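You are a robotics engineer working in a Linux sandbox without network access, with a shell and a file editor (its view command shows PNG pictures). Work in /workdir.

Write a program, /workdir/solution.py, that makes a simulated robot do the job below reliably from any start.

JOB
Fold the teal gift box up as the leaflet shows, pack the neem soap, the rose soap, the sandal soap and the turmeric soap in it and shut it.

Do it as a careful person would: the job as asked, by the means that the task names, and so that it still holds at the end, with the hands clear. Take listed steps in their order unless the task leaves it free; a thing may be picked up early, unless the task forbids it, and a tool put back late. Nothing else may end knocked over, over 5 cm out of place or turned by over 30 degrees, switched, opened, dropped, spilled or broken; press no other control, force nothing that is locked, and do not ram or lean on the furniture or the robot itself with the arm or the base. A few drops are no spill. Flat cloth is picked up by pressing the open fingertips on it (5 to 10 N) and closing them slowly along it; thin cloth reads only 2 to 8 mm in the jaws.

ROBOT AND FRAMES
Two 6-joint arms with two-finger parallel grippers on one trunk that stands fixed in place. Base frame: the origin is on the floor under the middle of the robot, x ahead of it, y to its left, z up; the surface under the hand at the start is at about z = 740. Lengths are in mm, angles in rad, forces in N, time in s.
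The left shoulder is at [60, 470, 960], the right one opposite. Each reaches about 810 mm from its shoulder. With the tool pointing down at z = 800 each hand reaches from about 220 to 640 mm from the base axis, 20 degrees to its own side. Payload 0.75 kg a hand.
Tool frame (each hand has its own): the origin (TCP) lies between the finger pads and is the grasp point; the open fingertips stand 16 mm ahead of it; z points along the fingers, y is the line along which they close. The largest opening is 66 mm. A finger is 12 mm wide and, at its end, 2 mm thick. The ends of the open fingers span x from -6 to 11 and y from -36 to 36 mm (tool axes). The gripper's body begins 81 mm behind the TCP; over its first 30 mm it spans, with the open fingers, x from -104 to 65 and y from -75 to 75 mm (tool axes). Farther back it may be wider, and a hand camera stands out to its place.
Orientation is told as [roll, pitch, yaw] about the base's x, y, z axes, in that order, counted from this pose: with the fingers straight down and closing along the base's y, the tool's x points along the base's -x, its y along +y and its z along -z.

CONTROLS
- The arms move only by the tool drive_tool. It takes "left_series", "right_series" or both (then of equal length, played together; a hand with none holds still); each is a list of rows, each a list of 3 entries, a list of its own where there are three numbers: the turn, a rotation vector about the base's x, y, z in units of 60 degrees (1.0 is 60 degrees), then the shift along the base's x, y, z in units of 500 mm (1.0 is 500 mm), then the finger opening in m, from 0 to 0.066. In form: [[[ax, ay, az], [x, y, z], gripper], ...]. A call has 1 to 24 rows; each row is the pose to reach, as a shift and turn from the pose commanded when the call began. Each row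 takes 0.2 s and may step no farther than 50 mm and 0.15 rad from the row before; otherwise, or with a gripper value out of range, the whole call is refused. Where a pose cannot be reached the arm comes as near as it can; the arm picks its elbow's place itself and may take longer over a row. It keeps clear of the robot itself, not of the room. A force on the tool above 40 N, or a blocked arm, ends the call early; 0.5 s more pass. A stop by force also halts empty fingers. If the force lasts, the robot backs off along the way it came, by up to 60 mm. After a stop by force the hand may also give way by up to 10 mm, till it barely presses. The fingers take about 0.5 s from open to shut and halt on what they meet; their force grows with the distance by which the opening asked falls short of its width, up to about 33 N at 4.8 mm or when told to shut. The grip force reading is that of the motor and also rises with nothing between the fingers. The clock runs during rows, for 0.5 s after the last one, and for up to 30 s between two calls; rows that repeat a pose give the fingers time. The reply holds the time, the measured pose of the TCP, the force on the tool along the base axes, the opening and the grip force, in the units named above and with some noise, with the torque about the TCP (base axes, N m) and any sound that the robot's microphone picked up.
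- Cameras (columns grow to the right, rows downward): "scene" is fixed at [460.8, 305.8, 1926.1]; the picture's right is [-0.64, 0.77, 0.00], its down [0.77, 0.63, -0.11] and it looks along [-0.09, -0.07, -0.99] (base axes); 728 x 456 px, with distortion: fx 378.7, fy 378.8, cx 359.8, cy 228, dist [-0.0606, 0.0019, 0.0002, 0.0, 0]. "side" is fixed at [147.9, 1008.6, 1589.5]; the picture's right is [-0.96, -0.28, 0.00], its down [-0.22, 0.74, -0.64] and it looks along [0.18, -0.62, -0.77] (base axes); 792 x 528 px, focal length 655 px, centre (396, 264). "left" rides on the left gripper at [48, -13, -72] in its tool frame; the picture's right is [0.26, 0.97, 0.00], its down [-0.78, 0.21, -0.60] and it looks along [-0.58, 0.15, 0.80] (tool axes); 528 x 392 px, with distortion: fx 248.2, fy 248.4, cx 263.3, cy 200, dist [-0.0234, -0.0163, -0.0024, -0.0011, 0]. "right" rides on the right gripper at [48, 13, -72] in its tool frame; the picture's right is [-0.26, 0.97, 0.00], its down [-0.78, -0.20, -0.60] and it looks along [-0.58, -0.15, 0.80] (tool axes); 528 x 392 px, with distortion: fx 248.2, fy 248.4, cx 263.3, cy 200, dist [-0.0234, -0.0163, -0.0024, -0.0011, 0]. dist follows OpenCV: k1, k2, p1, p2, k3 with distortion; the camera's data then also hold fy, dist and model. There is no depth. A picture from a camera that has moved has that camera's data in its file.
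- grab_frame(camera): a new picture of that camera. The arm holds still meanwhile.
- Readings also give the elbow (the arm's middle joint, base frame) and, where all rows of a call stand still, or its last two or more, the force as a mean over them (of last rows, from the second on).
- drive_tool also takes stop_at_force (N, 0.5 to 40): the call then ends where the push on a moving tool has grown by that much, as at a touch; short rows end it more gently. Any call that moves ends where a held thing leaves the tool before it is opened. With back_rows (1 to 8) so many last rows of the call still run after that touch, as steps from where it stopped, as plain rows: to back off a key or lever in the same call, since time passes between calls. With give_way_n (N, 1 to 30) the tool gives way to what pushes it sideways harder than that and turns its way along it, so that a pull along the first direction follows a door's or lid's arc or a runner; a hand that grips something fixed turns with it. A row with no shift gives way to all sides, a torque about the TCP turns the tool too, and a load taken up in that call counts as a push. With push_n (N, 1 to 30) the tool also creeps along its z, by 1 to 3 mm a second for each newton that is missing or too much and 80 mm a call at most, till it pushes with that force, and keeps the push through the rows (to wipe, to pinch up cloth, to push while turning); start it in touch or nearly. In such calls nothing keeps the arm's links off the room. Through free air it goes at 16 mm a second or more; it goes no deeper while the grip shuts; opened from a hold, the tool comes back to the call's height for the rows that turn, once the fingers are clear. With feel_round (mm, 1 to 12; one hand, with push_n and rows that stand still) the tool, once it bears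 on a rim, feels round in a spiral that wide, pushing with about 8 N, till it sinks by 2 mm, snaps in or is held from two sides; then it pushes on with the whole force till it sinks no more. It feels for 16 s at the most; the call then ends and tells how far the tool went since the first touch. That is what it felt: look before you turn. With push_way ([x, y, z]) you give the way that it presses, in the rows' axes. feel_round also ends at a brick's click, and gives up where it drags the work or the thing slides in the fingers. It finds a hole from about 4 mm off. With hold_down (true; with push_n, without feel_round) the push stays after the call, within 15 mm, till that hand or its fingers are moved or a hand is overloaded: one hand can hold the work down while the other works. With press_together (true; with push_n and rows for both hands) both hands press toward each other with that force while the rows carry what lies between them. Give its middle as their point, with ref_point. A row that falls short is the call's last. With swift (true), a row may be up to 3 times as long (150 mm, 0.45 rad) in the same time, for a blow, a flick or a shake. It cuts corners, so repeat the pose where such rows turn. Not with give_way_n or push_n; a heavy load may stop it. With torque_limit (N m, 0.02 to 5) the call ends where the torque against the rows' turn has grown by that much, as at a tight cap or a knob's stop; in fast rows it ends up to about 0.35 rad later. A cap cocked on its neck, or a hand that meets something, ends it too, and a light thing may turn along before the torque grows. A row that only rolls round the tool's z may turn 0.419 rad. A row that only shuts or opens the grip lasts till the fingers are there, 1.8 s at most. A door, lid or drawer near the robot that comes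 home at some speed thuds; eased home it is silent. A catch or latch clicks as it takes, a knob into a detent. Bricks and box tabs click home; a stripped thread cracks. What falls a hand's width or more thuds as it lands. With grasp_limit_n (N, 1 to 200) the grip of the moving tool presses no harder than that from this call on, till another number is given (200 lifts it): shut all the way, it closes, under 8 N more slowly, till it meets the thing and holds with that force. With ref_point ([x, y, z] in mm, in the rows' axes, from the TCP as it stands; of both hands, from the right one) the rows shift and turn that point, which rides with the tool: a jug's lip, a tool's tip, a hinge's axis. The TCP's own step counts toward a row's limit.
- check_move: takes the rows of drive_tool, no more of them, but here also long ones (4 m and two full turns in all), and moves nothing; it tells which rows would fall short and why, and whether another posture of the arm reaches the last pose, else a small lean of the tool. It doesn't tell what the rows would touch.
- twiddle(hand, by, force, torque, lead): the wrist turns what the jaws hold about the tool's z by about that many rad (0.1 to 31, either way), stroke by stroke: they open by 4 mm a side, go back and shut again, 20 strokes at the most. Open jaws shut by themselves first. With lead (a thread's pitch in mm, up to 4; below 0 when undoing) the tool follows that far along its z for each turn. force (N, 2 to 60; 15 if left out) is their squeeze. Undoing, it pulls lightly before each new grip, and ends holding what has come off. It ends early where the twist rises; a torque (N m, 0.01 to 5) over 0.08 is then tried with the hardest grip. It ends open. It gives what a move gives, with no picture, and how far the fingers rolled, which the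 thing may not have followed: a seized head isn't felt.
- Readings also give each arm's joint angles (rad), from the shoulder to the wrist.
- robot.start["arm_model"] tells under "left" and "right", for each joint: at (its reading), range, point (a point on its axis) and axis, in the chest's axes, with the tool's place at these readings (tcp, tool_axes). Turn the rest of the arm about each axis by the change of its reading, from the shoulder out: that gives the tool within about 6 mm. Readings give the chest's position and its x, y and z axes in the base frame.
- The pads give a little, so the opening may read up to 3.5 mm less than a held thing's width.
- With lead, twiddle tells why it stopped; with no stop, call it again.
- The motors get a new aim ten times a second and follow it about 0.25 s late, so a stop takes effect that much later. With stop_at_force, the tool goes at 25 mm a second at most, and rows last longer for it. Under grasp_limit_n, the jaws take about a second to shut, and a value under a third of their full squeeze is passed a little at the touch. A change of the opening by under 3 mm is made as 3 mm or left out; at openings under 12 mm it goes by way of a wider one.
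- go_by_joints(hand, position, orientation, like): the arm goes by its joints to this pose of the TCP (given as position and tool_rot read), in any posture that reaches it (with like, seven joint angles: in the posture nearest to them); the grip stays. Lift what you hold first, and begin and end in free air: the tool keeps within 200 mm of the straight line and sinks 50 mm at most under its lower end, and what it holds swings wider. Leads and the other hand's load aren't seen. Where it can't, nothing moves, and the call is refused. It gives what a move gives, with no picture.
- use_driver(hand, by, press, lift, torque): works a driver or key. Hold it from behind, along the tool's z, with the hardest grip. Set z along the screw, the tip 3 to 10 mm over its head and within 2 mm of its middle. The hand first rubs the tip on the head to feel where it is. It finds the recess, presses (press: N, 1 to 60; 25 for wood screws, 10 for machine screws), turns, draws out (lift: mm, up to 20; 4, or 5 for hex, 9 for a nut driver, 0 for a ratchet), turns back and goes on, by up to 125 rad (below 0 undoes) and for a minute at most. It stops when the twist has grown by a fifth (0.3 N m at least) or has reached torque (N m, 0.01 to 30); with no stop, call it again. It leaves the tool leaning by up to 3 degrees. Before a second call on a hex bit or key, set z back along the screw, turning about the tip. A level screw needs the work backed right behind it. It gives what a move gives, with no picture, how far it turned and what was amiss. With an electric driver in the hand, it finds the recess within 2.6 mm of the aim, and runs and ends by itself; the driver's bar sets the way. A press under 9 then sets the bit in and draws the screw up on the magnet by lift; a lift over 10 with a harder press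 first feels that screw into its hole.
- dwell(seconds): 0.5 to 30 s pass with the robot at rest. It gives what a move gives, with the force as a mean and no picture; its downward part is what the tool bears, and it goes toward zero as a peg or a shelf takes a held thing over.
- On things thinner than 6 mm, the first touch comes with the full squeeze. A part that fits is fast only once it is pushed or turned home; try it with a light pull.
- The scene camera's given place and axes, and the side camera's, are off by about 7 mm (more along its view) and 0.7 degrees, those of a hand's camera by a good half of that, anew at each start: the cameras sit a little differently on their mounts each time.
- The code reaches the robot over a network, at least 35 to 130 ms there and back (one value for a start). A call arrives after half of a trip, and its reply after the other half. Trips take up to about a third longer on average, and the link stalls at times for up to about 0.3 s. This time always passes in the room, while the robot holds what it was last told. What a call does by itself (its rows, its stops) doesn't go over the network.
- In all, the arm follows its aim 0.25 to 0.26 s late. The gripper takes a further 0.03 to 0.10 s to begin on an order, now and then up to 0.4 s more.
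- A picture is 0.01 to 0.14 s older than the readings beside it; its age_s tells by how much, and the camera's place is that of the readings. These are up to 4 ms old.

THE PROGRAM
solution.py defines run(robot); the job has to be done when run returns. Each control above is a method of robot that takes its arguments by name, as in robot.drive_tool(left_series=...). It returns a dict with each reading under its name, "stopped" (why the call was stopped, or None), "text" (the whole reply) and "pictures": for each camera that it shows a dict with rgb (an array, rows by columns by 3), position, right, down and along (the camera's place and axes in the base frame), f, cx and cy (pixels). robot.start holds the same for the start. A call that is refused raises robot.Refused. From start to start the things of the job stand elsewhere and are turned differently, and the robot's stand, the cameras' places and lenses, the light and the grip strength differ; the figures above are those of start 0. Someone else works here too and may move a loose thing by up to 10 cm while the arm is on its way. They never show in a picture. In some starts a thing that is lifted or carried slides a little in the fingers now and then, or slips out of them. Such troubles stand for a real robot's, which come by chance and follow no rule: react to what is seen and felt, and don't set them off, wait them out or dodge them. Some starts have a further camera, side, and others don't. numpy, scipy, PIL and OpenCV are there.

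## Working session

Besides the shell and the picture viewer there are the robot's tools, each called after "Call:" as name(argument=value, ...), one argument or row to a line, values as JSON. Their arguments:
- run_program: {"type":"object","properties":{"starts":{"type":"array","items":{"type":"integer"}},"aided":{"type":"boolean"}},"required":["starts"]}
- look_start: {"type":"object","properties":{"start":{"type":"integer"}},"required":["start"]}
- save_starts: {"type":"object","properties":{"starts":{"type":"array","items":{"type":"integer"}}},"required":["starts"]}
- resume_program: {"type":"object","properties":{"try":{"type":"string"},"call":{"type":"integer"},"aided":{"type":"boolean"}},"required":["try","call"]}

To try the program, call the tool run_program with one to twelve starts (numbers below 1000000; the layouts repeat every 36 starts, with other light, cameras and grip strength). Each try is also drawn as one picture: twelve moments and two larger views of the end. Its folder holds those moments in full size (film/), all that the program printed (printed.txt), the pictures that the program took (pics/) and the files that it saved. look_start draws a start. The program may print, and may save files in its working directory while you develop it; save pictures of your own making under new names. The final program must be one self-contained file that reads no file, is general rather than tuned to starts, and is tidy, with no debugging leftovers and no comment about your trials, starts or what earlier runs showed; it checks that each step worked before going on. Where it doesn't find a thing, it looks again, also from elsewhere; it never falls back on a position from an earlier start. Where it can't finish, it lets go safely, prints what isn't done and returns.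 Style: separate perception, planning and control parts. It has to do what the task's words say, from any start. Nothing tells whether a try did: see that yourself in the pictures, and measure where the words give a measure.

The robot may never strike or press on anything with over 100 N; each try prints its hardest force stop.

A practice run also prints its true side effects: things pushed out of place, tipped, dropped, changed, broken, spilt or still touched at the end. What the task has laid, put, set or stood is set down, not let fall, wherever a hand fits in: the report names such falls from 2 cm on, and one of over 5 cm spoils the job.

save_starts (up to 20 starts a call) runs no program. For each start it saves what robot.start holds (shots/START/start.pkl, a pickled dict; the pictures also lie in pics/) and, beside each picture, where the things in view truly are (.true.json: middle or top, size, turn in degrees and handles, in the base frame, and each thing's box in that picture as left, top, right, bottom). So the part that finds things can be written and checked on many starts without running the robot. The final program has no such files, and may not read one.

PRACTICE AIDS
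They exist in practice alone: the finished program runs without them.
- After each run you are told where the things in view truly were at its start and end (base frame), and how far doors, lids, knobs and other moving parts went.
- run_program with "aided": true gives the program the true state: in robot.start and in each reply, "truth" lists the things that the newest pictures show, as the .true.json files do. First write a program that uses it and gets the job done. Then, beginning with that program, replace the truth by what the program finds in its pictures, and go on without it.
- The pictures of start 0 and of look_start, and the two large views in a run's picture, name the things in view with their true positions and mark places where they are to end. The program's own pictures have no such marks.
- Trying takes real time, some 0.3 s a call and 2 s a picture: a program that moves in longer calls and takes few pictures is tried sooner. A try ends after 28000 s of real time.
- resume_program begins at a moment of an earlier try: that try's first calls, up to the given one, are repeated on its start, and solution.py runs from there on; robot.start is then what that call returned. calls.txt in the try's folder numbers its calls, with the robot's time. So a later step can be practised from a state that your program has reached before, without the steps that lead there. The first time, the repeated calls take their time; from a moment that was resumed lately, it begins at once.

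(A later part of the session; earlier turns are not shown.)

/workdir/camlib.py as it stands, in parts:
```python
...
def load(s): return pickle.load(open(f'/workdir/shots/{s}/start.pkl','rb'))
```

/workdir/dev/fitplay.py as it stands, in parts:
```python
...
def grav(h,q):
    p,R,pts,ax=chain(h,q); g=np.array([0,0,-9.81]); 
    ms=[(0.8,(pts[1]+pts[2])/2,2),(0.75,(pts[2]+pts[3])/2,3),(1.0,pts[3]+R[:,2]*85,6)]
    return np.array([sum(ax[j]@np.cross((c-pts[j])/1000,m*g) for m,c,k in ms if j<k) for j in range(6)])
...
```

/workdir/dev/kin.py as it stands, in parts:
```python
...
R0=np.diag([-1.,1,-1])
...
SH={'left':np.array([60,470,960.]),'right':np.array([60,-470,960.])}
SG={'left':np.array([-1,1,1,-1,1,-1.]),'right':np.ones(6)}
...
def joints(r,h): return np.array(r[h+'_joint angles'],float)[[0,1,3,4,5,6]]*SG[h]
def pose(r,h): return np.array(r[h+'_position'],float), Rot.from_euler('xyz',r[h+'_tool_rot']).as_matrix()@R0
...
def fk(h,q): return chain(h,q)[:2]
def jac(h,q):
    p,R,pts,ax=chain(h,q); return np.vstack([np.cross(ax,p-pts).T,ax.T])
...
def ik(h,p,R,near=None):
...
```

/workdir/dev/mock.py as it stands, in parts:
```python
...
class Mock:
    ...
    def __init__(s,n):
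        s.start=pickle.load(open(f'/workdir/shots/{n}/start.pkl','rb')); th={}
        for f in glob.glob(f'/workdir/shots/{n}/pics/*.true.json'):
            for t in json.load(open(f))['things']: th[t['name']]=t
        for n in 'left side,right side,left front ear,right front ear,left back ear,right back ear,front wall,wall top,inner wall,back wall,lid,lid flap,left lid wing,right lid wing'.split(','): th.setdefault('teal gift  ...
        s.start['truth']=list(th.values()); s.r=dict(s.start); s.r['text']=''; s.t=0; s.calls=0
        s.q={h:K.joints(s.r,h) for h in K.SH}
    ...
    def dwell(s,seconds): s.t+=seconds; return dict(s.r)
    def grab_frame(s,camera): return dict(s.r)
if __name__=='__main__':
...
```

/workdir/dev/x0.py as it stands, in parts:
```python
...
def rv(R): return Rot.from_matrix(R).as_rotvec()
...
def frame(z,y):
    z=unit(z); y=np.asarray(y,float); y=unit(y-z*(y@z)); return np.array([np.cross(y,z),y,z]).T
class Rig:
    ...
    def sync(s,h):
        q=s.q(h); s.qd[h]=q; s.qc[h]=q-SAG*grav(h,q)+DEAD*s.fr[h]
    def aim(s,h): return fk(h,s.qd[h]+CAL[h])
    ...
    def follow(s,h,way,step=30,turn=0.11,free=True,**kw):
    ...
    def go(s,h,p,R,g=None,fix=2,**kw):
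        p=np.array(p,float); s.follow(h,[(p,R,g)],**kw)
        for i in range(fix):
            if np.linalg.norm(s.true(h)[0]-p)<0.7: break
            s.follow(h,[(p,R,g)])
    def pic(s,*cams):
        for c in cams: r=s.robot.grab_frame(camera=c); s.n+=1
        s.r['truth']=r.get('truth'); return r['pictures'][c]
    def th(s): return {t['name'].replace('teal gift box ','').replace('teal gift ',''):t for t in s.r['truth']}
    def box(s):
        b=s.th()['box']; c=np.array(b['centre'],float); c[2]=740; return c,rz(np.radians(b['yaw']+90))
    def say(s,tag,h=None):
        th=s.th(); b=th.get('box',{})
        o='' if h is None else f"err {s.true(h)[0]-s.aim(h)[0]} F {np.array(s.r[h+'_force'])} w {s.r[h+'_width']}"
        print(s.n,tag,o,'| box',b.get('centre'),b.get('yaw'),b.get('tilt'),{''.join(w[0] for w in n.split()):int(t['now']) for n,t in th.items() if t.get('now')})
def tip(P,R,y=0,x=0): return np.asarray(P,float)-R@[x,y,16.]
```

```bash
cd /workdir/dev; cat > x1.py <<'E'
import os
_follow=Rig.follow
class Tap:
    """keeps the really commanded pose and logs it with the readings"""
    def __init__(s,robot): s.rb=robot; s.start=robot.start; s.cmd={}; s.log=[]
    def __getattr__(s,k): return getattr(s.rb,k)
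    def drive_tool(s,**kw):
        r=s.rb.drive_tool(**kw)
        for h in SH:
            if h+'_series' in kw and h in s.cmd:
                a,d,g=kw[h+'_series'][-1]; p,R=s.cmd[h]; s.cmd[h]=(p+np.array(d)*500,Rot.from_rotvec(np.array(a)*np.pi/3).as_matrix()@R)
                s.log.append((h,s.cmd[h],pose(r,h),joints(r,h),r[h+'_force'],r[h+'_moment']))
        t=[l for l in r['text'].split('\n') if any(w in l.lower() for w in('click','thud','sound','crack','hear'))]
        if t: print('HEARD',t)
        return r
    def go_by_joints(s,**kw):
        s.cmd[kw['hand']]=(np.array(kw['position']),Rot.from_euler('xyz',kw['orientation']).as_matrix()@R0); return s.rb.go_by_joints(**kw)
def begin(robot,state=None):
    G=Rig(Tap(robot))
    if state and os.path.exists('/workdir/runs/'+state):
        d=pickle.load(open('/workdir/runs/'+state,'rb')); G.robot.cmd=d.pop('cmd'); G.__dict__.update(d)
    return G
def keep(G,name):
    pickle.dump(dict({k:v for k,v in G.__dict__.items() if k in('fr','qc','qd','g','n')},cmd=G.robot.cmd),open(name+'.pkl','wb')); pickle.dump(G.robot.log,open('log.pkl','wb')); print('KEPT',name,'at call',G.n)
def jump(G,h,p,R):
    q=ik(h,np.array(p,float),R); G.r=G.robot.go_by_joints(hand=h,position=list(map(float,p)),orientation=Rot.from_matrix(R@R0).as_euler('xyz').tolist(),like=np.insert(q*SG[h],2,0).tolist()); G.n+=1; G.sync(h)
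def wait(G,t): G.r=G.robot.dwell(seconds=t); G.n+=1
class Box:
    def __init__(s,G): s.G=G; s.look()
    def look(s,cam='scene'): s.G.pic(cam); s.c,s.B=s.G.box(); s.a={n:t.get('now') for n,t in s.G.th().items()}
    def R(s,z,y): return frame(s.B@np.array(z,float),s.B@np.array(y,float))
    def T(s,P,R,g=0,f=0): return tip(s.c+s.B@np.array(P,float),R,y=f*g/2,x=4.5),R,g
def sind(a): return np.sin(np.radians(a))
def cosd(a): return np.cos(np.radians(a))
HS={'left':1,'right':-1}
def hold(G,X,h,P,lean,y=(0,1,0),deep=10):
    R=X.R([-lean[0],-lean[1],-1],y); P=np.array(P,float)
    G.go(h,*X.T(P+[0,0,90],R),fix=0); G.go(h,*X.T(P+[0,0,8],R),fix=1); G.follow(h,[X.T(P-[0,0,deep],R)],free=False,step=5); G.say('hold',h)
def unhold(G,X,h,up=90):
    p,R=G.aim(h); G.follow(h,[(p+[0,0,20],R,None),(p+[0,0,up],R,None)],free=False)
def park(G,h): p,R=G.aim(h); G.follow(h,[(np.array([330,300*HS[h],940.]),R,None)])
E
cat > e7.py <<'E'
def side(G,X,h):
    s=HS[h]; R=X.R([0,-s*sind(40),-cosd(40)],[0,1,0]); T=lambda v,z: X.T([0,s*v,z],R,66,s)
    G.go(h,*T(160,50),fix=0)
    for k in range(3):
        X.look(); G.go(h,*T(156,6)); G.follow(h,[T(156,-1.5)],free=False,step=4); G.say('down',h)
        G.follow(h,[T(143,-1)],free=False,step=4); G.say('in',h)
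        G.follow(h,[T(101.5+42*cosd(t),1+42*sind(t)) for t in [10,20,30,45]],free=False,step=8); X.look(); G.say('arc')
        if X.a[h+' side']>20: break
        G.follow(h,[T(160,30)],free=False)
    else: raise SystemExit
    G.follow(h,[T(101.5+38*cosd(t)+2*sind(t),1.4+38*sind(t)-2*cosd(t)) for t in [60,75,90,105,120,130]],free=False,step=10); wait(G,5); X.look(); G.say('over',h)
    G.follow(h,[T(100,55),T(140,75)],free=False); X.look(); G.say('rest')
def ear(G,X,h,s,e,top=160):
    name=('left' if s>0 else 'right'); b=X.a[name+' side']; up=np.array([0,s*cosd(b),sind(b)]); inw=np.array([0,-s*sind(b),cosd(b)]); out=np.array([e,0,0.])
    H=np.array([63.2*e,s*101.5,1.4])+up*30; R=X.R([0,-s*0.25,-1],[0,1,0])
    def P(a,off=9): return H+42*(out*cosd(a)+inw*sind(a))+off*(out*sind(a)-inw*cosd(a))
    G.go(h,*X.T(P(0,25)+[0,0,50],R),fix=0); G.go(h,*X.T(P(0,20),R),fix=1)
    G.follow(h,[X.T(P(a),R) for a in list(range(0,top,15))+[top]],free=False,step=12); wait(G,5); X.look(); G.say('ear',h)
    G.follow(h,[X.T(P(a),R) for a in range(top-20,70,-20)]+[X.T(P(70,14),R),X.T(P(70,14)+[0,0,60],R)],free=False,step=20); X.look(); G.say('rest')
def run(robot):
    G=begin(robot); jump(G,'left',[330,330,950],R0); jump(G,'right',[330,-300,950],R0); X=Box(G)
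    hold(G,X,'right',[0,-60,2.8],[0,-0.45]); side(G,X,'left'); unhold(G,X,'right'); park(G,'right')
    hold(G,X,'left',[0,55,2.8],[0,0.45]); side(G,X,'right'); keep(G,'sides')
    ear(G,X,'right',-1,-1); ear(G,X,'right',-1,1); unhold(G,X,'left'); park(G,'left')
    hold(G,X,'right',[0,-40,2.8],[0,-0.45]); ear(G,X,'left',1,-1); ear(G,X,'left',1,1); X.look('left'); X.look('side'); keep(G,'ears')
E
sed -i "s/t.get('now'/t.get('now'/" x0.py
sed -i "s/{'name':'teal gift box '+n,'now':0.0})/{'name':'teal gift box '+n,'now':0.0}); th['teal gift box '+n]['now']=76.0/" mock.py
cat kin.py x0.py x1.py e7.py > ../solution.py; python3 mock.py 9 | tail -3 | cut -c1-200
```

```text
79 rest  | box [342.0, 49.0, 741.0] -95.0 0 {'bw': 76, 'rs': 76, 'fw': 76, 'rbe': 76, 'wt': 76, 'rfe': 76, 'ls': 76, 'iw': 76, 'l': 76, 'lfe': 76, 'lbe': 76, 'lf': 76, 'llw': 76, 'rlw': 76}
KEPT ears at call 81
mock ok 54 calls 108 s
```

Call:
run_program(
  starts=[9],
  aided=true,
)

```text
start 9: the program ran to its end; ended at 75 s after 73 calls; force stops 0; side effects: gift box is still touched; picture: runs/012_start9/film.png
truly, at the start (base frame, mm): teal gift box middle [342.0, 49.0, 741.0], turned -95.0 degrees; neem soap middle [480.0, -239.0, 754.0], turned -100.0 degrees; teal gift box inside top [344.0, 49.0, 743.0], turned -95.0 degrees; rose soap middle [399.0, -220.0, 754.0], turned -105.0 degrees; sandal soap middle [457.0, -340.0, 754.0], turned -107.0 degrees; turmeric soap middle [375.0, -321.0, 754.0], turned -101.0 degrees; teal gift box back wall middle [433.0, 41.0, 741.0], turned to 0.0 degrees (shut 90.0, open 0.0); guest soap tray middle [428.0, -280.0, 747.0], turned 167.0 degrees; teal gift box right side middle [331.0, -76.0, 741.0], turned to 0.0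 degrees (shut 90.0, open 0.0); teal gift box front wall middle [252.0, 56.0, 741.0], turned to -0.0 degrees (shut 90.0, open 0.0); teal gift box right back ear middle [421.0, -84.0, 741.0], turned to 0.0 degrees (shut 90.0, open 0.0); teal gift box wall top middle [224.0, 59.0, 741.0], turned to -0.0 degrees (shut 90.0, open 0.0); teal gift box right front ear middle [239.0, -68.0, 741.0], turned to -0.0 degrees (shut 90.0, open 0.0); teal gift box left side middle [353.0, 174.0, 741.0], turned to -0.0 degrees (shut 90.0, open 0.0); teal gift box inner wall middle [198.0, 61.0, 741.0], turned to 0.0 degrees (shut 90.0, open 0.0); teal gift box lid middle [518.0, 34.0, 741.0], turned to 0.0 degrees (shut 90.0, open 0.0)
truly, at the end (base frame, mm): teal gift box middle [355.0, 53.0, 741.0], turned -94.0 degrees; neem soap middle [480.0, -239.0, 754.0], turned -100.0 degrees; teal gift box inside top [357.0, 53.0, 743.0], turned -94.0 degrees; rose soap middle [399.0, -220.0, 754.0], turned -105.0 degrees; sandal soap middle [457.0, -340.0, 754.0], turned -107.0 degrees; turmeric soap middle [375.0, -321.0, 754.0], turned -101.0 degrees; teal gift box left side middle [363.0, 161.0, 765.0], turned to 72.2 degrees (shut 90.0, open 0.0); teal gift box right side middle [346.0, -73.0, 741.0], turned to 0.0 degrees (shut 90.0, open 0.0); teal gift box left back ear middle [453.0, 155.0, 764.0], turned to 0.0 degrees (shut 90.0, open 0.0); teal gift box back wall middle [445.0, 46.0, 742.0], turned to 0.0 degrees (shut 90.0, open 0.0); teal gift box right back ear middle [436.0, -79.0, 742.0], turned to 0.0 degrees (shut 90.0, open 0.0); teal gift box left front ear middle [271.0, 168.0, 764.0], turned to 0.0 degrees (shut 90.0, open 0.0); teal gift box right front ear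 middle [254.0, -66.0, 742.0], turned to 0.0 degrees (shut 90.0, open 0.0); teal gift box front wall middle [264.0, 59.0, 742.0], turned to 0.0 degrees (shut 90.0, open 0.0); teal gift box wall top middle [237.0, 61.0, 742.0], turned to 0.0 degrees (shut 90.0, open 0.0); teal gift box inner wall middle [210.0, 63.0, 742.0], turned to 0.0 degrees (shut 90.0, open 0.0)
truly, parts that move: teal gift box back wall turns from 90 (shut) to 0 (open) degrees: 0 at the start, 0 to 0 on the way, 0 at the end; teal gift box right side turns from 90 (shut) to 0 (open) degrees: 0 at the start, 0 to 0.4 on the way, 0 at the end; teal gift box front wall turns from 90 (shut) to 0 (open) degrees: -0 at the start, -0 to -0 on the way, 0 at the end; teal gift box right back ear turns from 90 (shut) to 0 (open) degrees: 0 at the start, 0 to 0 on the way, 0 at the end; teal gift box wall top turns from 90 (shut) to 0 (open) degrees: -0 at the start, -0 to -0 on the way, 0 at the end; teal gift box right front ear turns from 90 (shut) to 0 (open) degrees: -0 at the start, -0 to -0 on the way, 0 at the end; teal gift box left side turns from 90 (shut) to 0 (open) degrees: -0 at the start, -0 to 126.1 on the way, 72.2 at the end; teal gift box inner wall turns from 90 (shut) to 0 (open) degrees: 0 at the start, 0 to 0 on the way, 0 at the end
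7 hold err [ 3.8  1.8 10.1] F [ -8.7 -10.2  11.5] w 0.0 | box [345.0, 52.0, 741.0] -95.0 0 {}
13 down err [ 0.9 -0.9  2.6] F [-12.8   8.5  13.5] w 65.7 | box [346.0, 53.0, 741.0] -95.0 0 {}
14 in err [7.6 4.3 2.1] F [-7.5 13.7 12.8] w 66.1 | box [346.0, 52.0, 741.0] -95.0 0 {}
16 arc  | box [346.0, 52.0, 741.0] -95.0 0 {'ls': 0}
22 down err [ 1.6 -2.7  2.9] F [-15.2   9.3  13. ] w 65.7 | box [347.0, 52.0, 741.0] -95.0 0 {'ls': 0}
23 in err [6.5 3.9 2.2] F [-8.2 14.7 10.7] w 66.1 | box [347.0, 52.0, 741.0] -95.0 0 {}
25 arc  | box [347.0, 50.0, 741.0] -95.0 0 {'ls': 4, 'rs': 0}
31 down err [-1.2 -2.   2.8] F [-12.2   9.3  14.9] w 65.7 | box [347.0, 50.0, 741.0] -95.0 0 {'ls': 4, 'rs': 0}
32 in err [3.5 2.9 2.6] F [-7.8 14.9 15.8] w 65.7 | box [347.0, 50.0, 741.0] -95.0 0 {'ls': 5, 'rs': 0}
34 arc  | box [348.0, 50.0, 742.0] -95.0 0 {'ls': 41, 'rs': 0}
37 over err [ 1.1 -0.2  0.8] F [-5.3  8.7  5.4] w 66.1 | box [348.0, 50.0, 741.0] -95.0 0 {'ls': 126, 'rs': 0}
39 rest  | box [348.0, 50.0, 741.0] -95.0 0 {'rs': 0, 'ls': 72}
45 hold err [ 5.3 -4.3  9.4] F [-11.1  11.6  16. ] w 0.0 | box [349.0, 45.0, 741.0] -95.0 0 {'ls': 72, 'rs': 0}
51 down err [1.1 0.8 2.7] F [ -8.7 -10.8   8.9] w 65.7 | box [350.0, 44.0, 741.0] -95.0 0 {'rs': 0, 'ls': 72}
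52 in err [ 6.9 -4.8  1.9] F [ -9.5 -20.   11.8] w 66.1 | box [352.0, 48.0, 741.0] -95.0 0 {'ls': 72}
54 arc  | box [352.0, 48.0, 741.0] -95.0 0 {'ls': 72}
60 down err [-0.7  1.   2.4] F [-7.6 -8.8 10. ] w 66.1 | box [353.0, 47.0, 741.0] -95.0 0 {'ls': 72}
61 in err [ 4.4 -5.   1.9] F [ -9.5 -19.2  10.8] w 66.1 | box [354.0, 50.0, 741.0] -94.0 0 {'ls': 72}
63 arc  | box [354.0, 51.0, 741.0] -95.0 0 {'ls': 72}
69 down err [0.4 2.3 2.4] F [-12.5 -12.7  11.7] w 65.7 | box [354.0, 50.0, 741.0] -95.0 0 {'ls': 72}
70 in err [ 6.  -5.   1.8] F [ -8.8 -20.1  13.1] w 66.1 | box [355.0, 52.0, 741.0] -94.0 0 {'ls': 72}
72 arc  | box [355.0, 53.0, 741.0] -94.0 0 {'ls': 72}
```

```bash
cd /workdir/dev; ls ../runs/012_start9; ls ../runs/004_start9; python3 - <<'E'
import pickle
D=pickle.load(open('../runs/004_start9/log.pkl','rb')); print(D.keys()); print(D['log'][0].keys(),len(D['log'])); print(D['log'][3]['r2']['text'])
E
cat fitplay.py
```

```text
calls.txt
film
film.png
pics
printed.txt
solution.py
calls.txt
film
film.png
log.pkl
pics
printed.txt
solution.py
dict_keys(['log', 'truth'])
dict_keys(['h', 'cmd', 'r']) 164
time: 13.9
left_position: [318.0, 178.1, 912.9]
left_tool_rot: [-0.564, 0.168, -0.461]
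left_force: [13.5, -8.2, -1.9]
left_mean force: [12.49, -8.5, -2.27]
left_moment: [0.16, 0.22, -0.2]
left_width: 30.0
left_grip_force: 0.1
left_joint angles: [0.564, 0.258, 0.0, 1.857, 0.625, 1.204, -0.133]
left_elbow: [174.0, 397.9, 1235.0]
right_position: [303.0, -422.4, 1049.2]
right_tool_rot: [0.002, 0.009, -0.001]
right_force: [8.0, 3.0, 1.3]
right_mean force: [7.95, 2.33, 1.27]
right_moment: [-0.07, -0.06, -0.04]
right_width: 66.1
right_grip_force: 0.1
right_joint angles: [0.19, -0.363, 0.0, 1.974, 0.003, 1.538, 0.192]
right_elbow: [10.1, -480.2, 1262.0]
chest position: [-0.1, 0.0, 960.1]
chest axes: [[1.0, 0.0, 0.0], [0.0, 1.0, 0.0], [0.0, 0.0, 1.0]]
from kin import *
import pickle
from scipy.optimize import least_squares
np.set_printoptions(linewidth=200,suppress=True,precision=1)
def grav(h,q):
    p,R,pts,ax=chain(h,q); g=np.array([0,0,-9.81]); 
    ms=[(0.8,(pts[1]+pts[2])/2,2),(0.75,(pts[2]+pts[3])/2,3),(1.0,pts[3]+R[:,2]*85,6)]
    return np.array([sum(ax[j]@np.cross((c-pts[j])/1000,m*g) for m,c,k in ms if j<k) for j in range(6)])
if __name__=='__main__':
 for run in ['004_start9','004_start10']:
  L=pickle.load(open(f'../runs/{run}/log.pkl','rb'))['log']
  for hh in SH:
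    S=[];prev=None
    for e in L:
        if e['h']!=hh: continue
        if e['r']['stopped']: break
        r=e.get('r2',e['r']); q=joints(r,hh); p,R=e['cmd']; path=[]
        qc=ik(hh,p,R,q)
        if prev is not None:
            for t in np.linspace(1,0,9)[1:-1]:
                Rm=Rot.from_rotvec(Rot.from_matrix(prev[1]@R.T).as_rotvec()*t).as_matrix()@R
                k=ik(hh,p+(prev[0]-p)*t,Rm,qc)
                if k is not None: path.append(k)
        path.append(qc); prev=e['cmd']
        S.append((q,np.array(path),np.linalg.inv(jac(hh,qc)),grav(hh,qc),R,'pic' in e))
    def res(x):
        d=np.abs(x[:6])/1000; sag=x[6:12]/1000; dl=x[18:24]/1000; out=[]; y=S[0][1][-1].copy()
        for q,path,Ji,g,R,_ in S:
            w=d+dl*np.abs(g)
            for k in path: y=np.clip(y,k-w,k+w)
            out.append(q-(y+sag*g+Ji@np.r_[x[12:15],R@x[15:18]/1000]))
        return np.r_[np.array(out)[1:].ravel()*1000,x[6:12]*0.1,x[18:24]*0.3]
    s=least_squares(res,np.r_[5,15,10,5,5,5,np.zeros(18)],loss='soft_l1',f_scale=3)
    r=res(s.x)[:-12].reshape(-1,6); P=np.array([t[5] for t in S])[1:]
    print(run,hh,len(S),'dead',s.x[:6],'+load',s.x[18:24],'sag',s.x[6:12],'off',s.x[12:18],'\n   res big',r[P].std(0),'small',r[~P].std(0) if (~P).any() else '')
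    if run[-1]=='9' and hh=='left': print(r[:26].round().astype(int).T); print(np.array([t[3] for t in S[:4]]))
```

```bash
cd /workdir/dev; cat > fitk.py <<'E'
from kin import *
from fitplay import grav
import pickle,re
np.set_printoptions(linewidth=200,suppress=True,precision=2)
import matplotlib
E
python3 -c "import matplotlib" ; cat > fitk.py <<'E'
from kin import *
from fitplay import grav
import pickle,re,cv2
np.set_printoptions(linewidth=200,suppress=True,precision=2)
img=np.full((4*230,6*300,3),255,np.uint8); row=0
for run in ['004_start9','004_start10']:
  L=pickle.load(open(f'../runs/{run}/log.pkl','rb'))['log']
  for h in SH:
    E=[];T=[];Gv=[]
    for e in L:
        if e['h']!=h: continue
        if e['r']['stopped']: break
        r=e.get('r2',e['r']); q=ik(h,*pose(r,h),joints(r,h)); qc=ik(h,*e['cmd'],q); J=jac(h,q); J[:3]/=1000
        F=r.get(h+'_mean force',r[h+'_force'])
        E.append((qc-q)*1000); T.append(-J.T@np.r_[F,r[h+'_moment']]); Gv.append(grav(h,q))
    E,T,Gv=map(np.array,(E,T,Gv))
    for j in range(6):
        A=np.c_[E[:,j],Gv[:,j],np.ones(len(E))]; x=np.linalg.lstsq(A,T[:,j],rcond=None)[0]
        print(run,h,j,'K %.1f grav %.2f const %.2f'%(x[0]*1000,x[1],x[2]),'res %.2f'%(A@x-T[:,j]).std(),'tau range',np.percentile(T[:,j],[10,90]),'err',np.percentile(E[:,j],[10,90]))
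        for a,b in zip(E[:,j],T[:,j]): cv2.circle(img,(int(j*300+150+a/np.abs(E[:,j]).max()*140),int(row*230+115-b/np.abs(T[:,j]).max()*105)),2,(0,0,0),-1)
        cv2.line(img,(j*300+150,row*230+5),(j*300+150,row*230+225),(0,0,255)); cv2.line(img,(j*300+5,row*230+115),(j*300+295,row*230+115),(0,0,255))
    row+=1
cv2.imwrite('../pics/m.png',cv2.resize(img,None,fx=0.8,fy=0.8,interpolation=cv2.INTER_AREA))
E
python3 fitk.py
```

```text
004_start9 left 0 K 55.7 grav 0.00 const 0.05 res 0.61 tau range [-0.65  0.6 ] err [-8.97  3.53]
004_start9 left 1 K -10.8 grav -0.23 const 1.16 res 1.36 tau range [-2.28  1.25] err [-5.99 29.73]
004_start9 left 2 K 203.2 grav -5.25 const 21.38 res 2.65 tau range [-5.2   4.91] err [-30.91   1.42]
004_start9 left 3 K 5.5 grav 0.35 const -0.04 res 0.20 tau range [-0.28  0.25] err [-10.98  18.46]
004_start9 left 4 K -159.8 grav 0.62 const -0.73 res 1.96 tau range [-3.54  3.1 ] err [-16.89   4.96]
004_start9 left 5 K -0.5 grav 0.00 const 0.01 res 0.04 tau range [-0.03  0.06] err [-9.91  9.77]
004_start9 right 0 K 2.0 grav 0.00 const -0.48 res 1.58 tau range [-2.2   2.24] err [ -0.67 434.98]
004_start9 right 1 K -1.5 grav -0.10 const -0.02 res 1.45 tau range [-2.37  0.85] err [-30.62 111.94]
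004_start9 right 2 K 1.3 grav -3.03 const 10.44 res 3.23 tau range [-4.27  4.17] err [-288.28    0.03]
004_start9 right 3 K 0.2 grav -0.14 const 0.06 res 0.69 tau range [-0.82  0.95] err [-810.02   -1.59]
004_start9 right 4 K 1.7 grav -2.00 const 0.18 res 2.49 tau range [-3.68  3.12] err [-324.03   12.09]
004_start9 right 5 K -0.0 grav 0.00 const -0.01 res 0.04 tau range [-0.06  0.06] err [-33.37 105.73]
004_start10 left 0 K -20.7 grav 0.00 const -0.27 res 1.24 tau range [-1.55  1.46] err [-12.67   6.11]
004_start10 left 1 K -29.3 grav -0.10 const -0.25 res 0.48 tau range [-2.07 -0.13] err [-30.9   24.76]
004_start10 left 2 K 120.6 grav 0.72 const -2.09 res 4.17 tau range [-5.53  4.87] err [-22.11  24.65]
004_start10 left 3 K 1.2 grav 0.45 const -0.07 res 0.27 tau range [-0.32  0.37] err [-16.15  27.19]
004_start10 left 4 K -62.9 grav 9.69 const 1.68 res 3.22 tau range [-4.42  3.87] err [-40.65   9.74]
004_start10 left 5 K -0.3 grav 0.00 const 0.01 res 0.05 tau range [-0.05  0.08] err [-14.68  19.23]
004_start10 right 0 K -1.6 grav 0.00 const -0.04 res 0.83 tau range [-0.69  0.51] err [-4.94  2.88]
004_start10 right 1 K 17.5 grav -0.10 const 0.36 res 1.70 tau range [-3.05  1.46] err [-31.97   5.11]
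004_start10 right 2 K 243.7 grav -14.14 const 54.98 res 2.64 tau range [-4.89  5.08] err [-20.33  -0.86]
004_start10 right 3 K 5.3 grav -0.31 const -0.09 res 0.25 tau range [-0.26  0.29] err [-3.6  16.84]
004_start10 right 4 K -61.3 grav -8.88 const 0.56 res 2.49 tau range [-2.63  3.23] err [-1.77 15.15]
004_start10 right 5 K 2.5 grav 0.00 const -0.01 res 0.03 tau range [-0.06  0.03] err [-7.75  5.77]Traceback (most recent call last):
  File "<string>", line 1, in <module>
    import matplotlib
ModuleNotFoundError: No module named 'matplotlib'
```

View /workdir/pics/m.png

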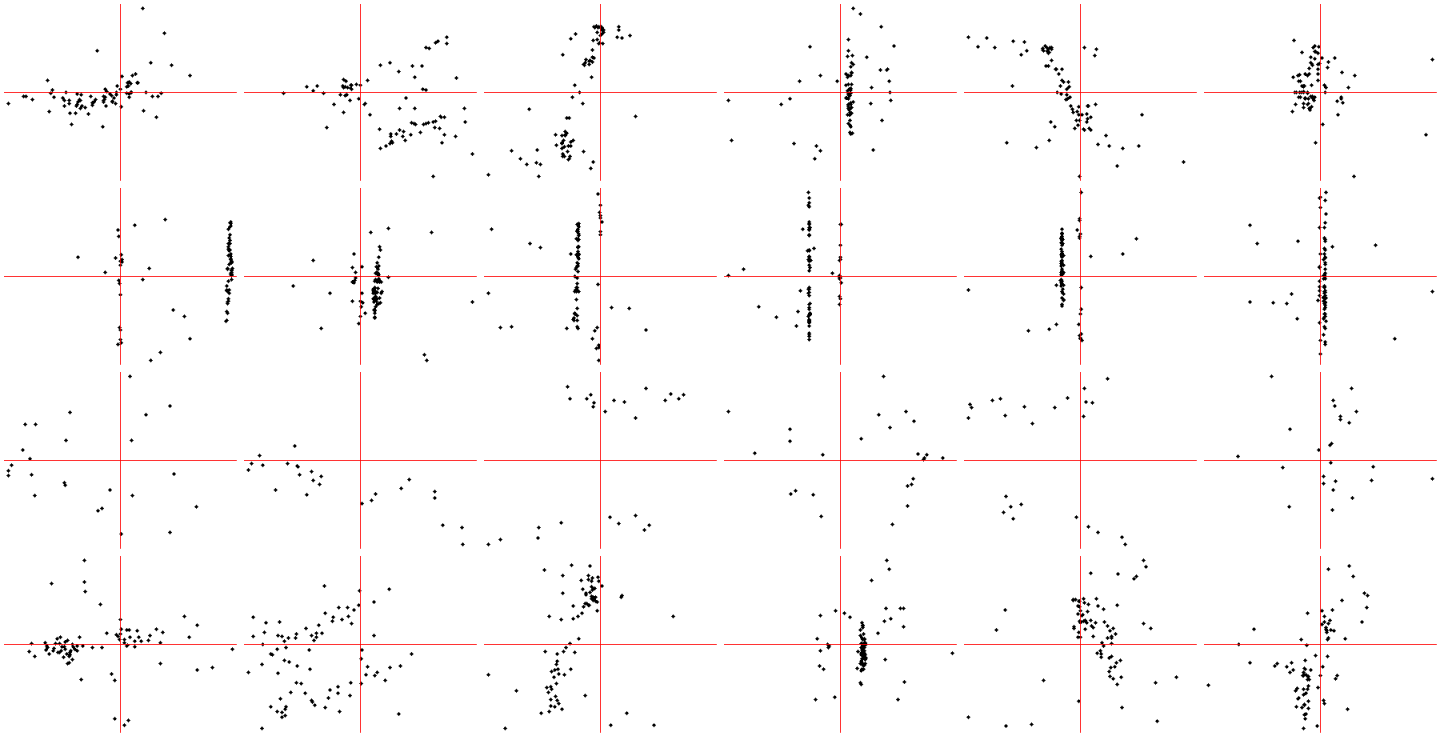

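```bash
cd /workdir/dev; cat > e8.py <<'E'
def run(robot):
    G=begin(robot); jump(G,'left',[330,330,950],R0); jump(G,'right',[330,-400,950],R0); X=Box(G); rb=G.robot; h='left'; L=[]
    R=X.R([0,-sind(40),-cosd(40)],[0,1,0]); T=lambda v,z,u=0: X.T([u,v,z],R,66,1)[:2]
    def raw(p,Rn,tag,n=1,pic=False):
        p0,Ra=rb.cmd[h]; n=max(n,int(max(np.linalg.norm(p-p0)/40,np.linalg.norm(rv(Rn@Ra.T))/0.12))+1)
        r=rb.drive_tool(left_series=[[(rv(Rn@Ra.T)/(np.pi/3)*k/n).tolist(),((p-p0)/500*k/n).tolist(),0.066] for k in range(1,n+1)])
        e=dict(tag=tag,cmd=(p,Rn),r={k:v for k,v in r.items() if k!='truth'})
        if pic: r=rb.grab_frame(camera=h); e['pic']=r['pictures'][h]; e['truth']=r['truth']; e['r2']=pose(r,h)
        L.append(e)
    raw(*T(185,60),'go'); q0=ik(h,*T(185,60))
    for j in range(6):
        sc=[0.5,1,0.7,1,0.7,1][j]
        for d in [50,40,30,20,10,0,-10,-20,-30,-20,-10,0,10,20,30,0]: raw(*fk(h,q0+np.eye(6)[j]*d*sc/1000),('j',j,d*sc))
    raw(*T(185,20),'go',pic=True)
    for z in [12,8,4,0,-3,-6,-9,-12,-16,-20,-16,-12,-9,-6,-3,0,3,6,10,15]: raw(*T(185,z),('z',z),pic=z in(8,0,-6,-12,-20,15))
    raw(*T(185,-14),'go',n=4,pic=True)
    for v in [182,179,176,173,170,176,182,188,194,200,185]: raw(*T(v,-14),('v',v),pic=v in(176,194))
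    for u in [5,10,15,5,-5,-15,0]: raw(*T(185,-14,u),('u',u),pic=abs(u)==15)
    raw(*T(185,40),'go',pic=True); pickle.dump(L,open('id.pkl','wb'))
E
cat kin.py x0.py x1.py e8.py > ../solution.py; sed -i "s/def grab_frame(s,camera): return dict(s.r)/def grab_frame(s,camera): return dict(s.r)/" mock.py; python3 mock.py 9 | tail -3 | cut -c1-200
```

```text
mock ok 138 calls 99 s
```

Call:
run_program(
  starts=[9],
  aided=true,
)

```text
start 9: the program crashed; ended at 81 s after 102 calls; force stops 0; side effects: none; picture: runs/013_start9/film.png
truly, at the start (base frame, mm): teal gift box middle [342.0, 49.0, 741.0], turned -95.0 degrees; neem soap middle [480.0, -239.0, 754.0], turned -100.0 degrees; teal gift box inside top [344.0, 49.0, 743.0], turned -95.0 degrees; rose soap middle [399.0, -220.0, 754.0], turned -105.0 degrees; sandal soap middle [457.0, -340.0, 754.0], turned -107.0 degrees; turmeric soap middle [375.0, -321.0, 754.0], turned -101.0 degrees; teal gift box back wall middle [433.0, 41.0, 741.0], turned to 0.0 degrees (shut 90.0, open 0.0); guest soap tray middle [428.0, -280.0, 747.0], turned 167.0 degrees; teal gift box right side middle [331.0, -76.0, 741.0], turned to 0.0 degrees (shut 90.0, open 0.0); teal gift box front wall middle [252.0, 56.0, 741.0], turned to -0.0 degrees (shut 90.0, open 0.0); teal gift box right back ear middle [421.0, -84.0, 741.0], turned to 0.0 degrees (shut 90.0, open 0.0); teal gift box wall top middle [224.0, 59.0, 741.0], turned to -0.0 degrees (shut 90.0, open 0.0); teal gift box right front ear middle [239.0, -68.0, 741.0], turned to -0.0 degrees (shut 90.0, open 0.0); teal gift box left side middle [353.0, 174.0, 741.0], turned to -0.0 degrees (shut 90.0, open 0.0); teal gift box inner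 wall middle [198.0, 61.0, 741.0], turned to 0.0 degrees (shut 90.0, open 0.0); teal gift box lid middle [518.0, 34.0, 741.0], turned to 0.0 degrees (shut 90.0, open 0.0)
truly, at the end (base frame, mm): teal gift box middle [342.0, 49.0, 741.0], turned -95.0 degrees; neem soap middle [480.0, -239.0, 754.0], turned -100.0 degrees; teal gift box inside top [344.0, 49.0, 743.0], turned -95.0 degrees; rose soap middle [399.0, -220.0, 754.0], turned -105.0 degrees; sandal soap middle [457.0, -340.0, 754.0], turned -107.0 degrees; turmeric soap middle [375.0, -321.0, 754.0], turned -101.0 degrees; teal gift box left side middle [353.0, 174.0, 741.0], turned to -0.0 degrees (shut 90.0, open 0.0); teal gift box left back ear middle [443.0, 166.0, 741.0], turned to 0.0 degrees (shut 90.0, open 0.0); teal gift box left front ear middle [261.0, 182.0, 741.0], turned to -0.0 degrees (shut 90.0, open 0.0); teal gift box left lid wing middle [530.0, 148.0, 741.0], turned to 0.0 degrees (shut 90.0, open 0.0); teal gift box back wall middle [433.0, 41.0, 741.0], turned to 0.0 degrees (shut 90.0, open 0.0); teal gift box front wall middle [252.0, 56.0, 741.0], turned to -0.0 degrees (shut 90.0, open 0.0); teal gift box wall top middle [224.0, 59.0, 741.0], turned to -0.0 degrees (shut 90.0, open 0.0); teal gift box inner wall middle [198.0, 61.0, 741.0], turned to 0.0 degrees (shut 90.0, open 0.0); teal gift box lid middle [518.0, 34.0, 741.0], turned to 0.0 degrees (shut 90.0, open 0.0); guest soap tray middle [428.0, -280.0, 747.0], turned 167.0 degrees
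truly, parts that move: teal gift box back wall turns from 90 (shut) to 0 (open) degrees: 0 at the start, 0 to 0 on the way, 0 at the end; teal gift box right side turns from 90 (shut) to 0 (open) degrees: 0 at the start, 0 to 0 on the way, 0 at the end; teal gift box front wall turns from 90 (shut) to 0 (open) degrees: -0 at the start, -0 to -0 on the way, -0 at the end; teal gift box right back ear turns from 90 (shut) to 0 (open) degrees: 0 at the start, 0 to 0 on the way, 0 at the end; teal gift box wall top turns from 90 (shut) to 0 (open) degrees: -0 at the start, -0 to -0 on the way, -0 at the end; teal gift box right front ear turns from 90 (shut) to 0 (open) degrees: -0 at the start, -0 to -0 on the way, -0 at the end; teal gift box left side turns from 90 (shut) to 0 (open) degrees: -0 at the start, -0 to -0 on the way, -0 at the end; teal gift box inner wall turns from 90 (shut) to 0 (open) degrees: 0 at the start, 0 to 0 on the way, 0 at the end
Traceback (most recent call last):
  File "solution.py", line 155, in run
    raw(*T(185,20),'go',pic=True)
    ~~~^^^^^^^^^^^^^^^^^^^^^^^^^^
  File "solution.py", line 149, in raw
    if pic: r=rb.grab_frame(camera=h); e['pic']=r['pictures'][h]; e['truth']=r['truth']; e['r2']=pose(r,h)
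                                                                                                 ~~~~^^^^^
  File "solution.py", line 13, in pose
    def pose(r,h): return np.array(r[h+'_position'],float), Rot.from_euler('xyz',r[h+'_tool_rot']).as_matrix()@R0
                                   ~^^^^^^^^^^^^^^^
KeyError: 'left_position'
```

```bash
cd /workdir/dev; sed -i "s/if pic: r=rb.grab_frame(camera=h); e\['pic'\]=r\['pictures'\]\[h\]; e\['truth'\]=r\['truth'\]; e\['r2'\]=pose(r,h)/if pic: e['r2']=pose(rb.dwell(seconds=0.5),h); r=rb.grab_frame(camera=h); e['pic']=r['pictures'][h]; e['truth']=r['truth']/" e8.py; sed -i "s/def grab_frame(s,camera): return dict(s.r)/def grab_frame(s,camera): return {k:s.r[k] for k in('pictures','truth','text')}/" mock.py; cat kin.py x0.py x1.py e8.py > ../solution.py; python3 mock.py 9 | tail -3 | cut -c1-200
```

```text
mock ok 138 calls 107 s
```

Call:
run_program(
  starts=[9],
  aided=true,
)

```text
start 9: the program ran to its end; ended at 132 s after 175 calls; force stops 1, the hardest at 44 N; side effects: none; picture: runs/014_start9/film.png
truly, at the start (base frame, mm): teal gift box middle [342.0, 49.0, 741.0], turned -95.0 degrees; neem soap middle [480.0, -239.0, 754.0], turned -100.0 degrees; teal gift box inside top [344.0, 49.0, 743.0], turned -95.0 degrees; rose soap middle [399.0, -220.0, 754.0], turned -105.0 degrees; sandal soap middle [457.0, -340.0, 754.0], turned -107.0 degrees; turmeric soap middle [375.0, -321.0, 754.0], turned -101.0 degrees; teal gift box back wall middle [433.0, 41.0, 741.0], turned to 0.0 degrees (shut 90.0, open 0.0); guest soap tray middle [428.0, -280.0, 747.0], turned 167.0 degrees; teal gift box right side middle [331.0, -76.0, 741.0], turned to 0.0 degrees (shut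 90.0, open 0.0); teal gift box front wall middle [252.0, 56.0, 741.0], turned to -0.0 degrees (shut 90.0, open 0.0); teal gift box right back ear middle [421.0, -84.0, 741.0], turned to 0.0 degrees (shut 90.0, open 0.0); teal gift box wall top middle [224.0, 59.0, 741.0], turned to -0.0 degrees (shut 90.0, open 0.0); teal gift box right front ear middle [239.0, -68.0, 741.0], turned to -0.0 degrees (shut 90.0, open 0.0); teal gift box left side middle [353.0, 174.0, 741.0], turned to -0.0 degrees (shut 90.0, open 0.0); teal gift box inner wall middle [198.0, 61.0, 741.0], turned to 0.0 degrees (shut 90.0, open 0.0); teal gift box lid middle [518.0, 34.0, 741.0], turned to 0.0 degrees (shut 90.0, open 0.0)
truly, at the end (base frame, mm): teal gift box middle [342.0, 49.0, 741.0], turned -95.0 degrees; neem soap middle [480.0, -239.0, 754.0], turned -100.0 degrees; teal gift box inside top [344.0, 49.0, 743.0], turned -95.0 degrees; rose soap middle [399.0, -220.0, 754.0], turned -105.0 degrees; sandal soap middle [457.0, -340.0, 754.0], turned -107.0 degrees; turmeric soap middle [375.0, -321.0, 754.0], turned -101.0 degrees; teal gift box left side middle [353.0, 174.0, 741.0], turned to -0.0 degrees (shut 90.0, open 0.0); teal gift box left back ear middle [443.0, 166.0, 741.0], turned to 0.0 degrees (shut 90.0, open 0.0); teal gift box left front ear middle [261.0, 182.0, 741.0], turned to -0.0 degrees (shut 90.0, open 0.0); teal gift box left lid wing middle [530.0, 148.0, 741.0], turned to 0.0 degrees (shut 90.0, open 0.0); teal gift box back wall middle [433.0, 41.0, 741.0], turned to 0.0 degrees (shut 90.0, open 0.0); teal gift box front wall middle [252.0, 56.0, 741.0], turned to -0.0 degrees (shut 90.0, open 0.0); teal gift box wall top middle [224.0, 59.0,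 741.0], turned to -0.0 degrees (shut 90.0, open 0.0); teal gift box inner wall middle [198.0, 61.0, 741.0], turned to 0.0 degrees (shut 90.0, open 0.0); teal gift box lid middle [518.0, 34.0, 741.0], turned to 0.0 degrees (shut 90.0, open 0.0); guest soap tray middle [428.0, -280.0, 747.0], turned 167.0 degrees
truly, parts that move: teal gift box back wall turns from 90 (shut) to 0 (open) degrees: 0 at the start, 0 to 0 on the way, 0 at the end; teal gift box right side turns from 90 (shut) to 0 (open) degrees: 0 at the start, 0 to 0 on the way, 0 at the end; teal gift box front wall turns from 90 (shut) to 0 (open) degrees: -0 at the start, -0 to -0 on the way, -0 at the end; teal gift box right back ear turns from 90 (shut) to 0 (open) degrees: 0 at the start, 0 to 0 on the way, 0 at the end; teal gift box wall top turns from 90 (shut) to 0 (open) degrees: -0 at the start, -0 to -0 on the way, -0 at the end; teal gift box right front ear turns from 90 (shut) to 0 (open) degrees: -0 at the start, -0 to -0 on the way, -0 at the end; teal gift box left side turns from 90 (shut) to 0 (open) degrees: -0 at the start, -0 to -0 on the way, -0 at the end; teal gift box inner wall turns from 90 (shut) to 0 (open) degrees: 0 at the start, 0 to 0 on the way, 0 at the end
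```

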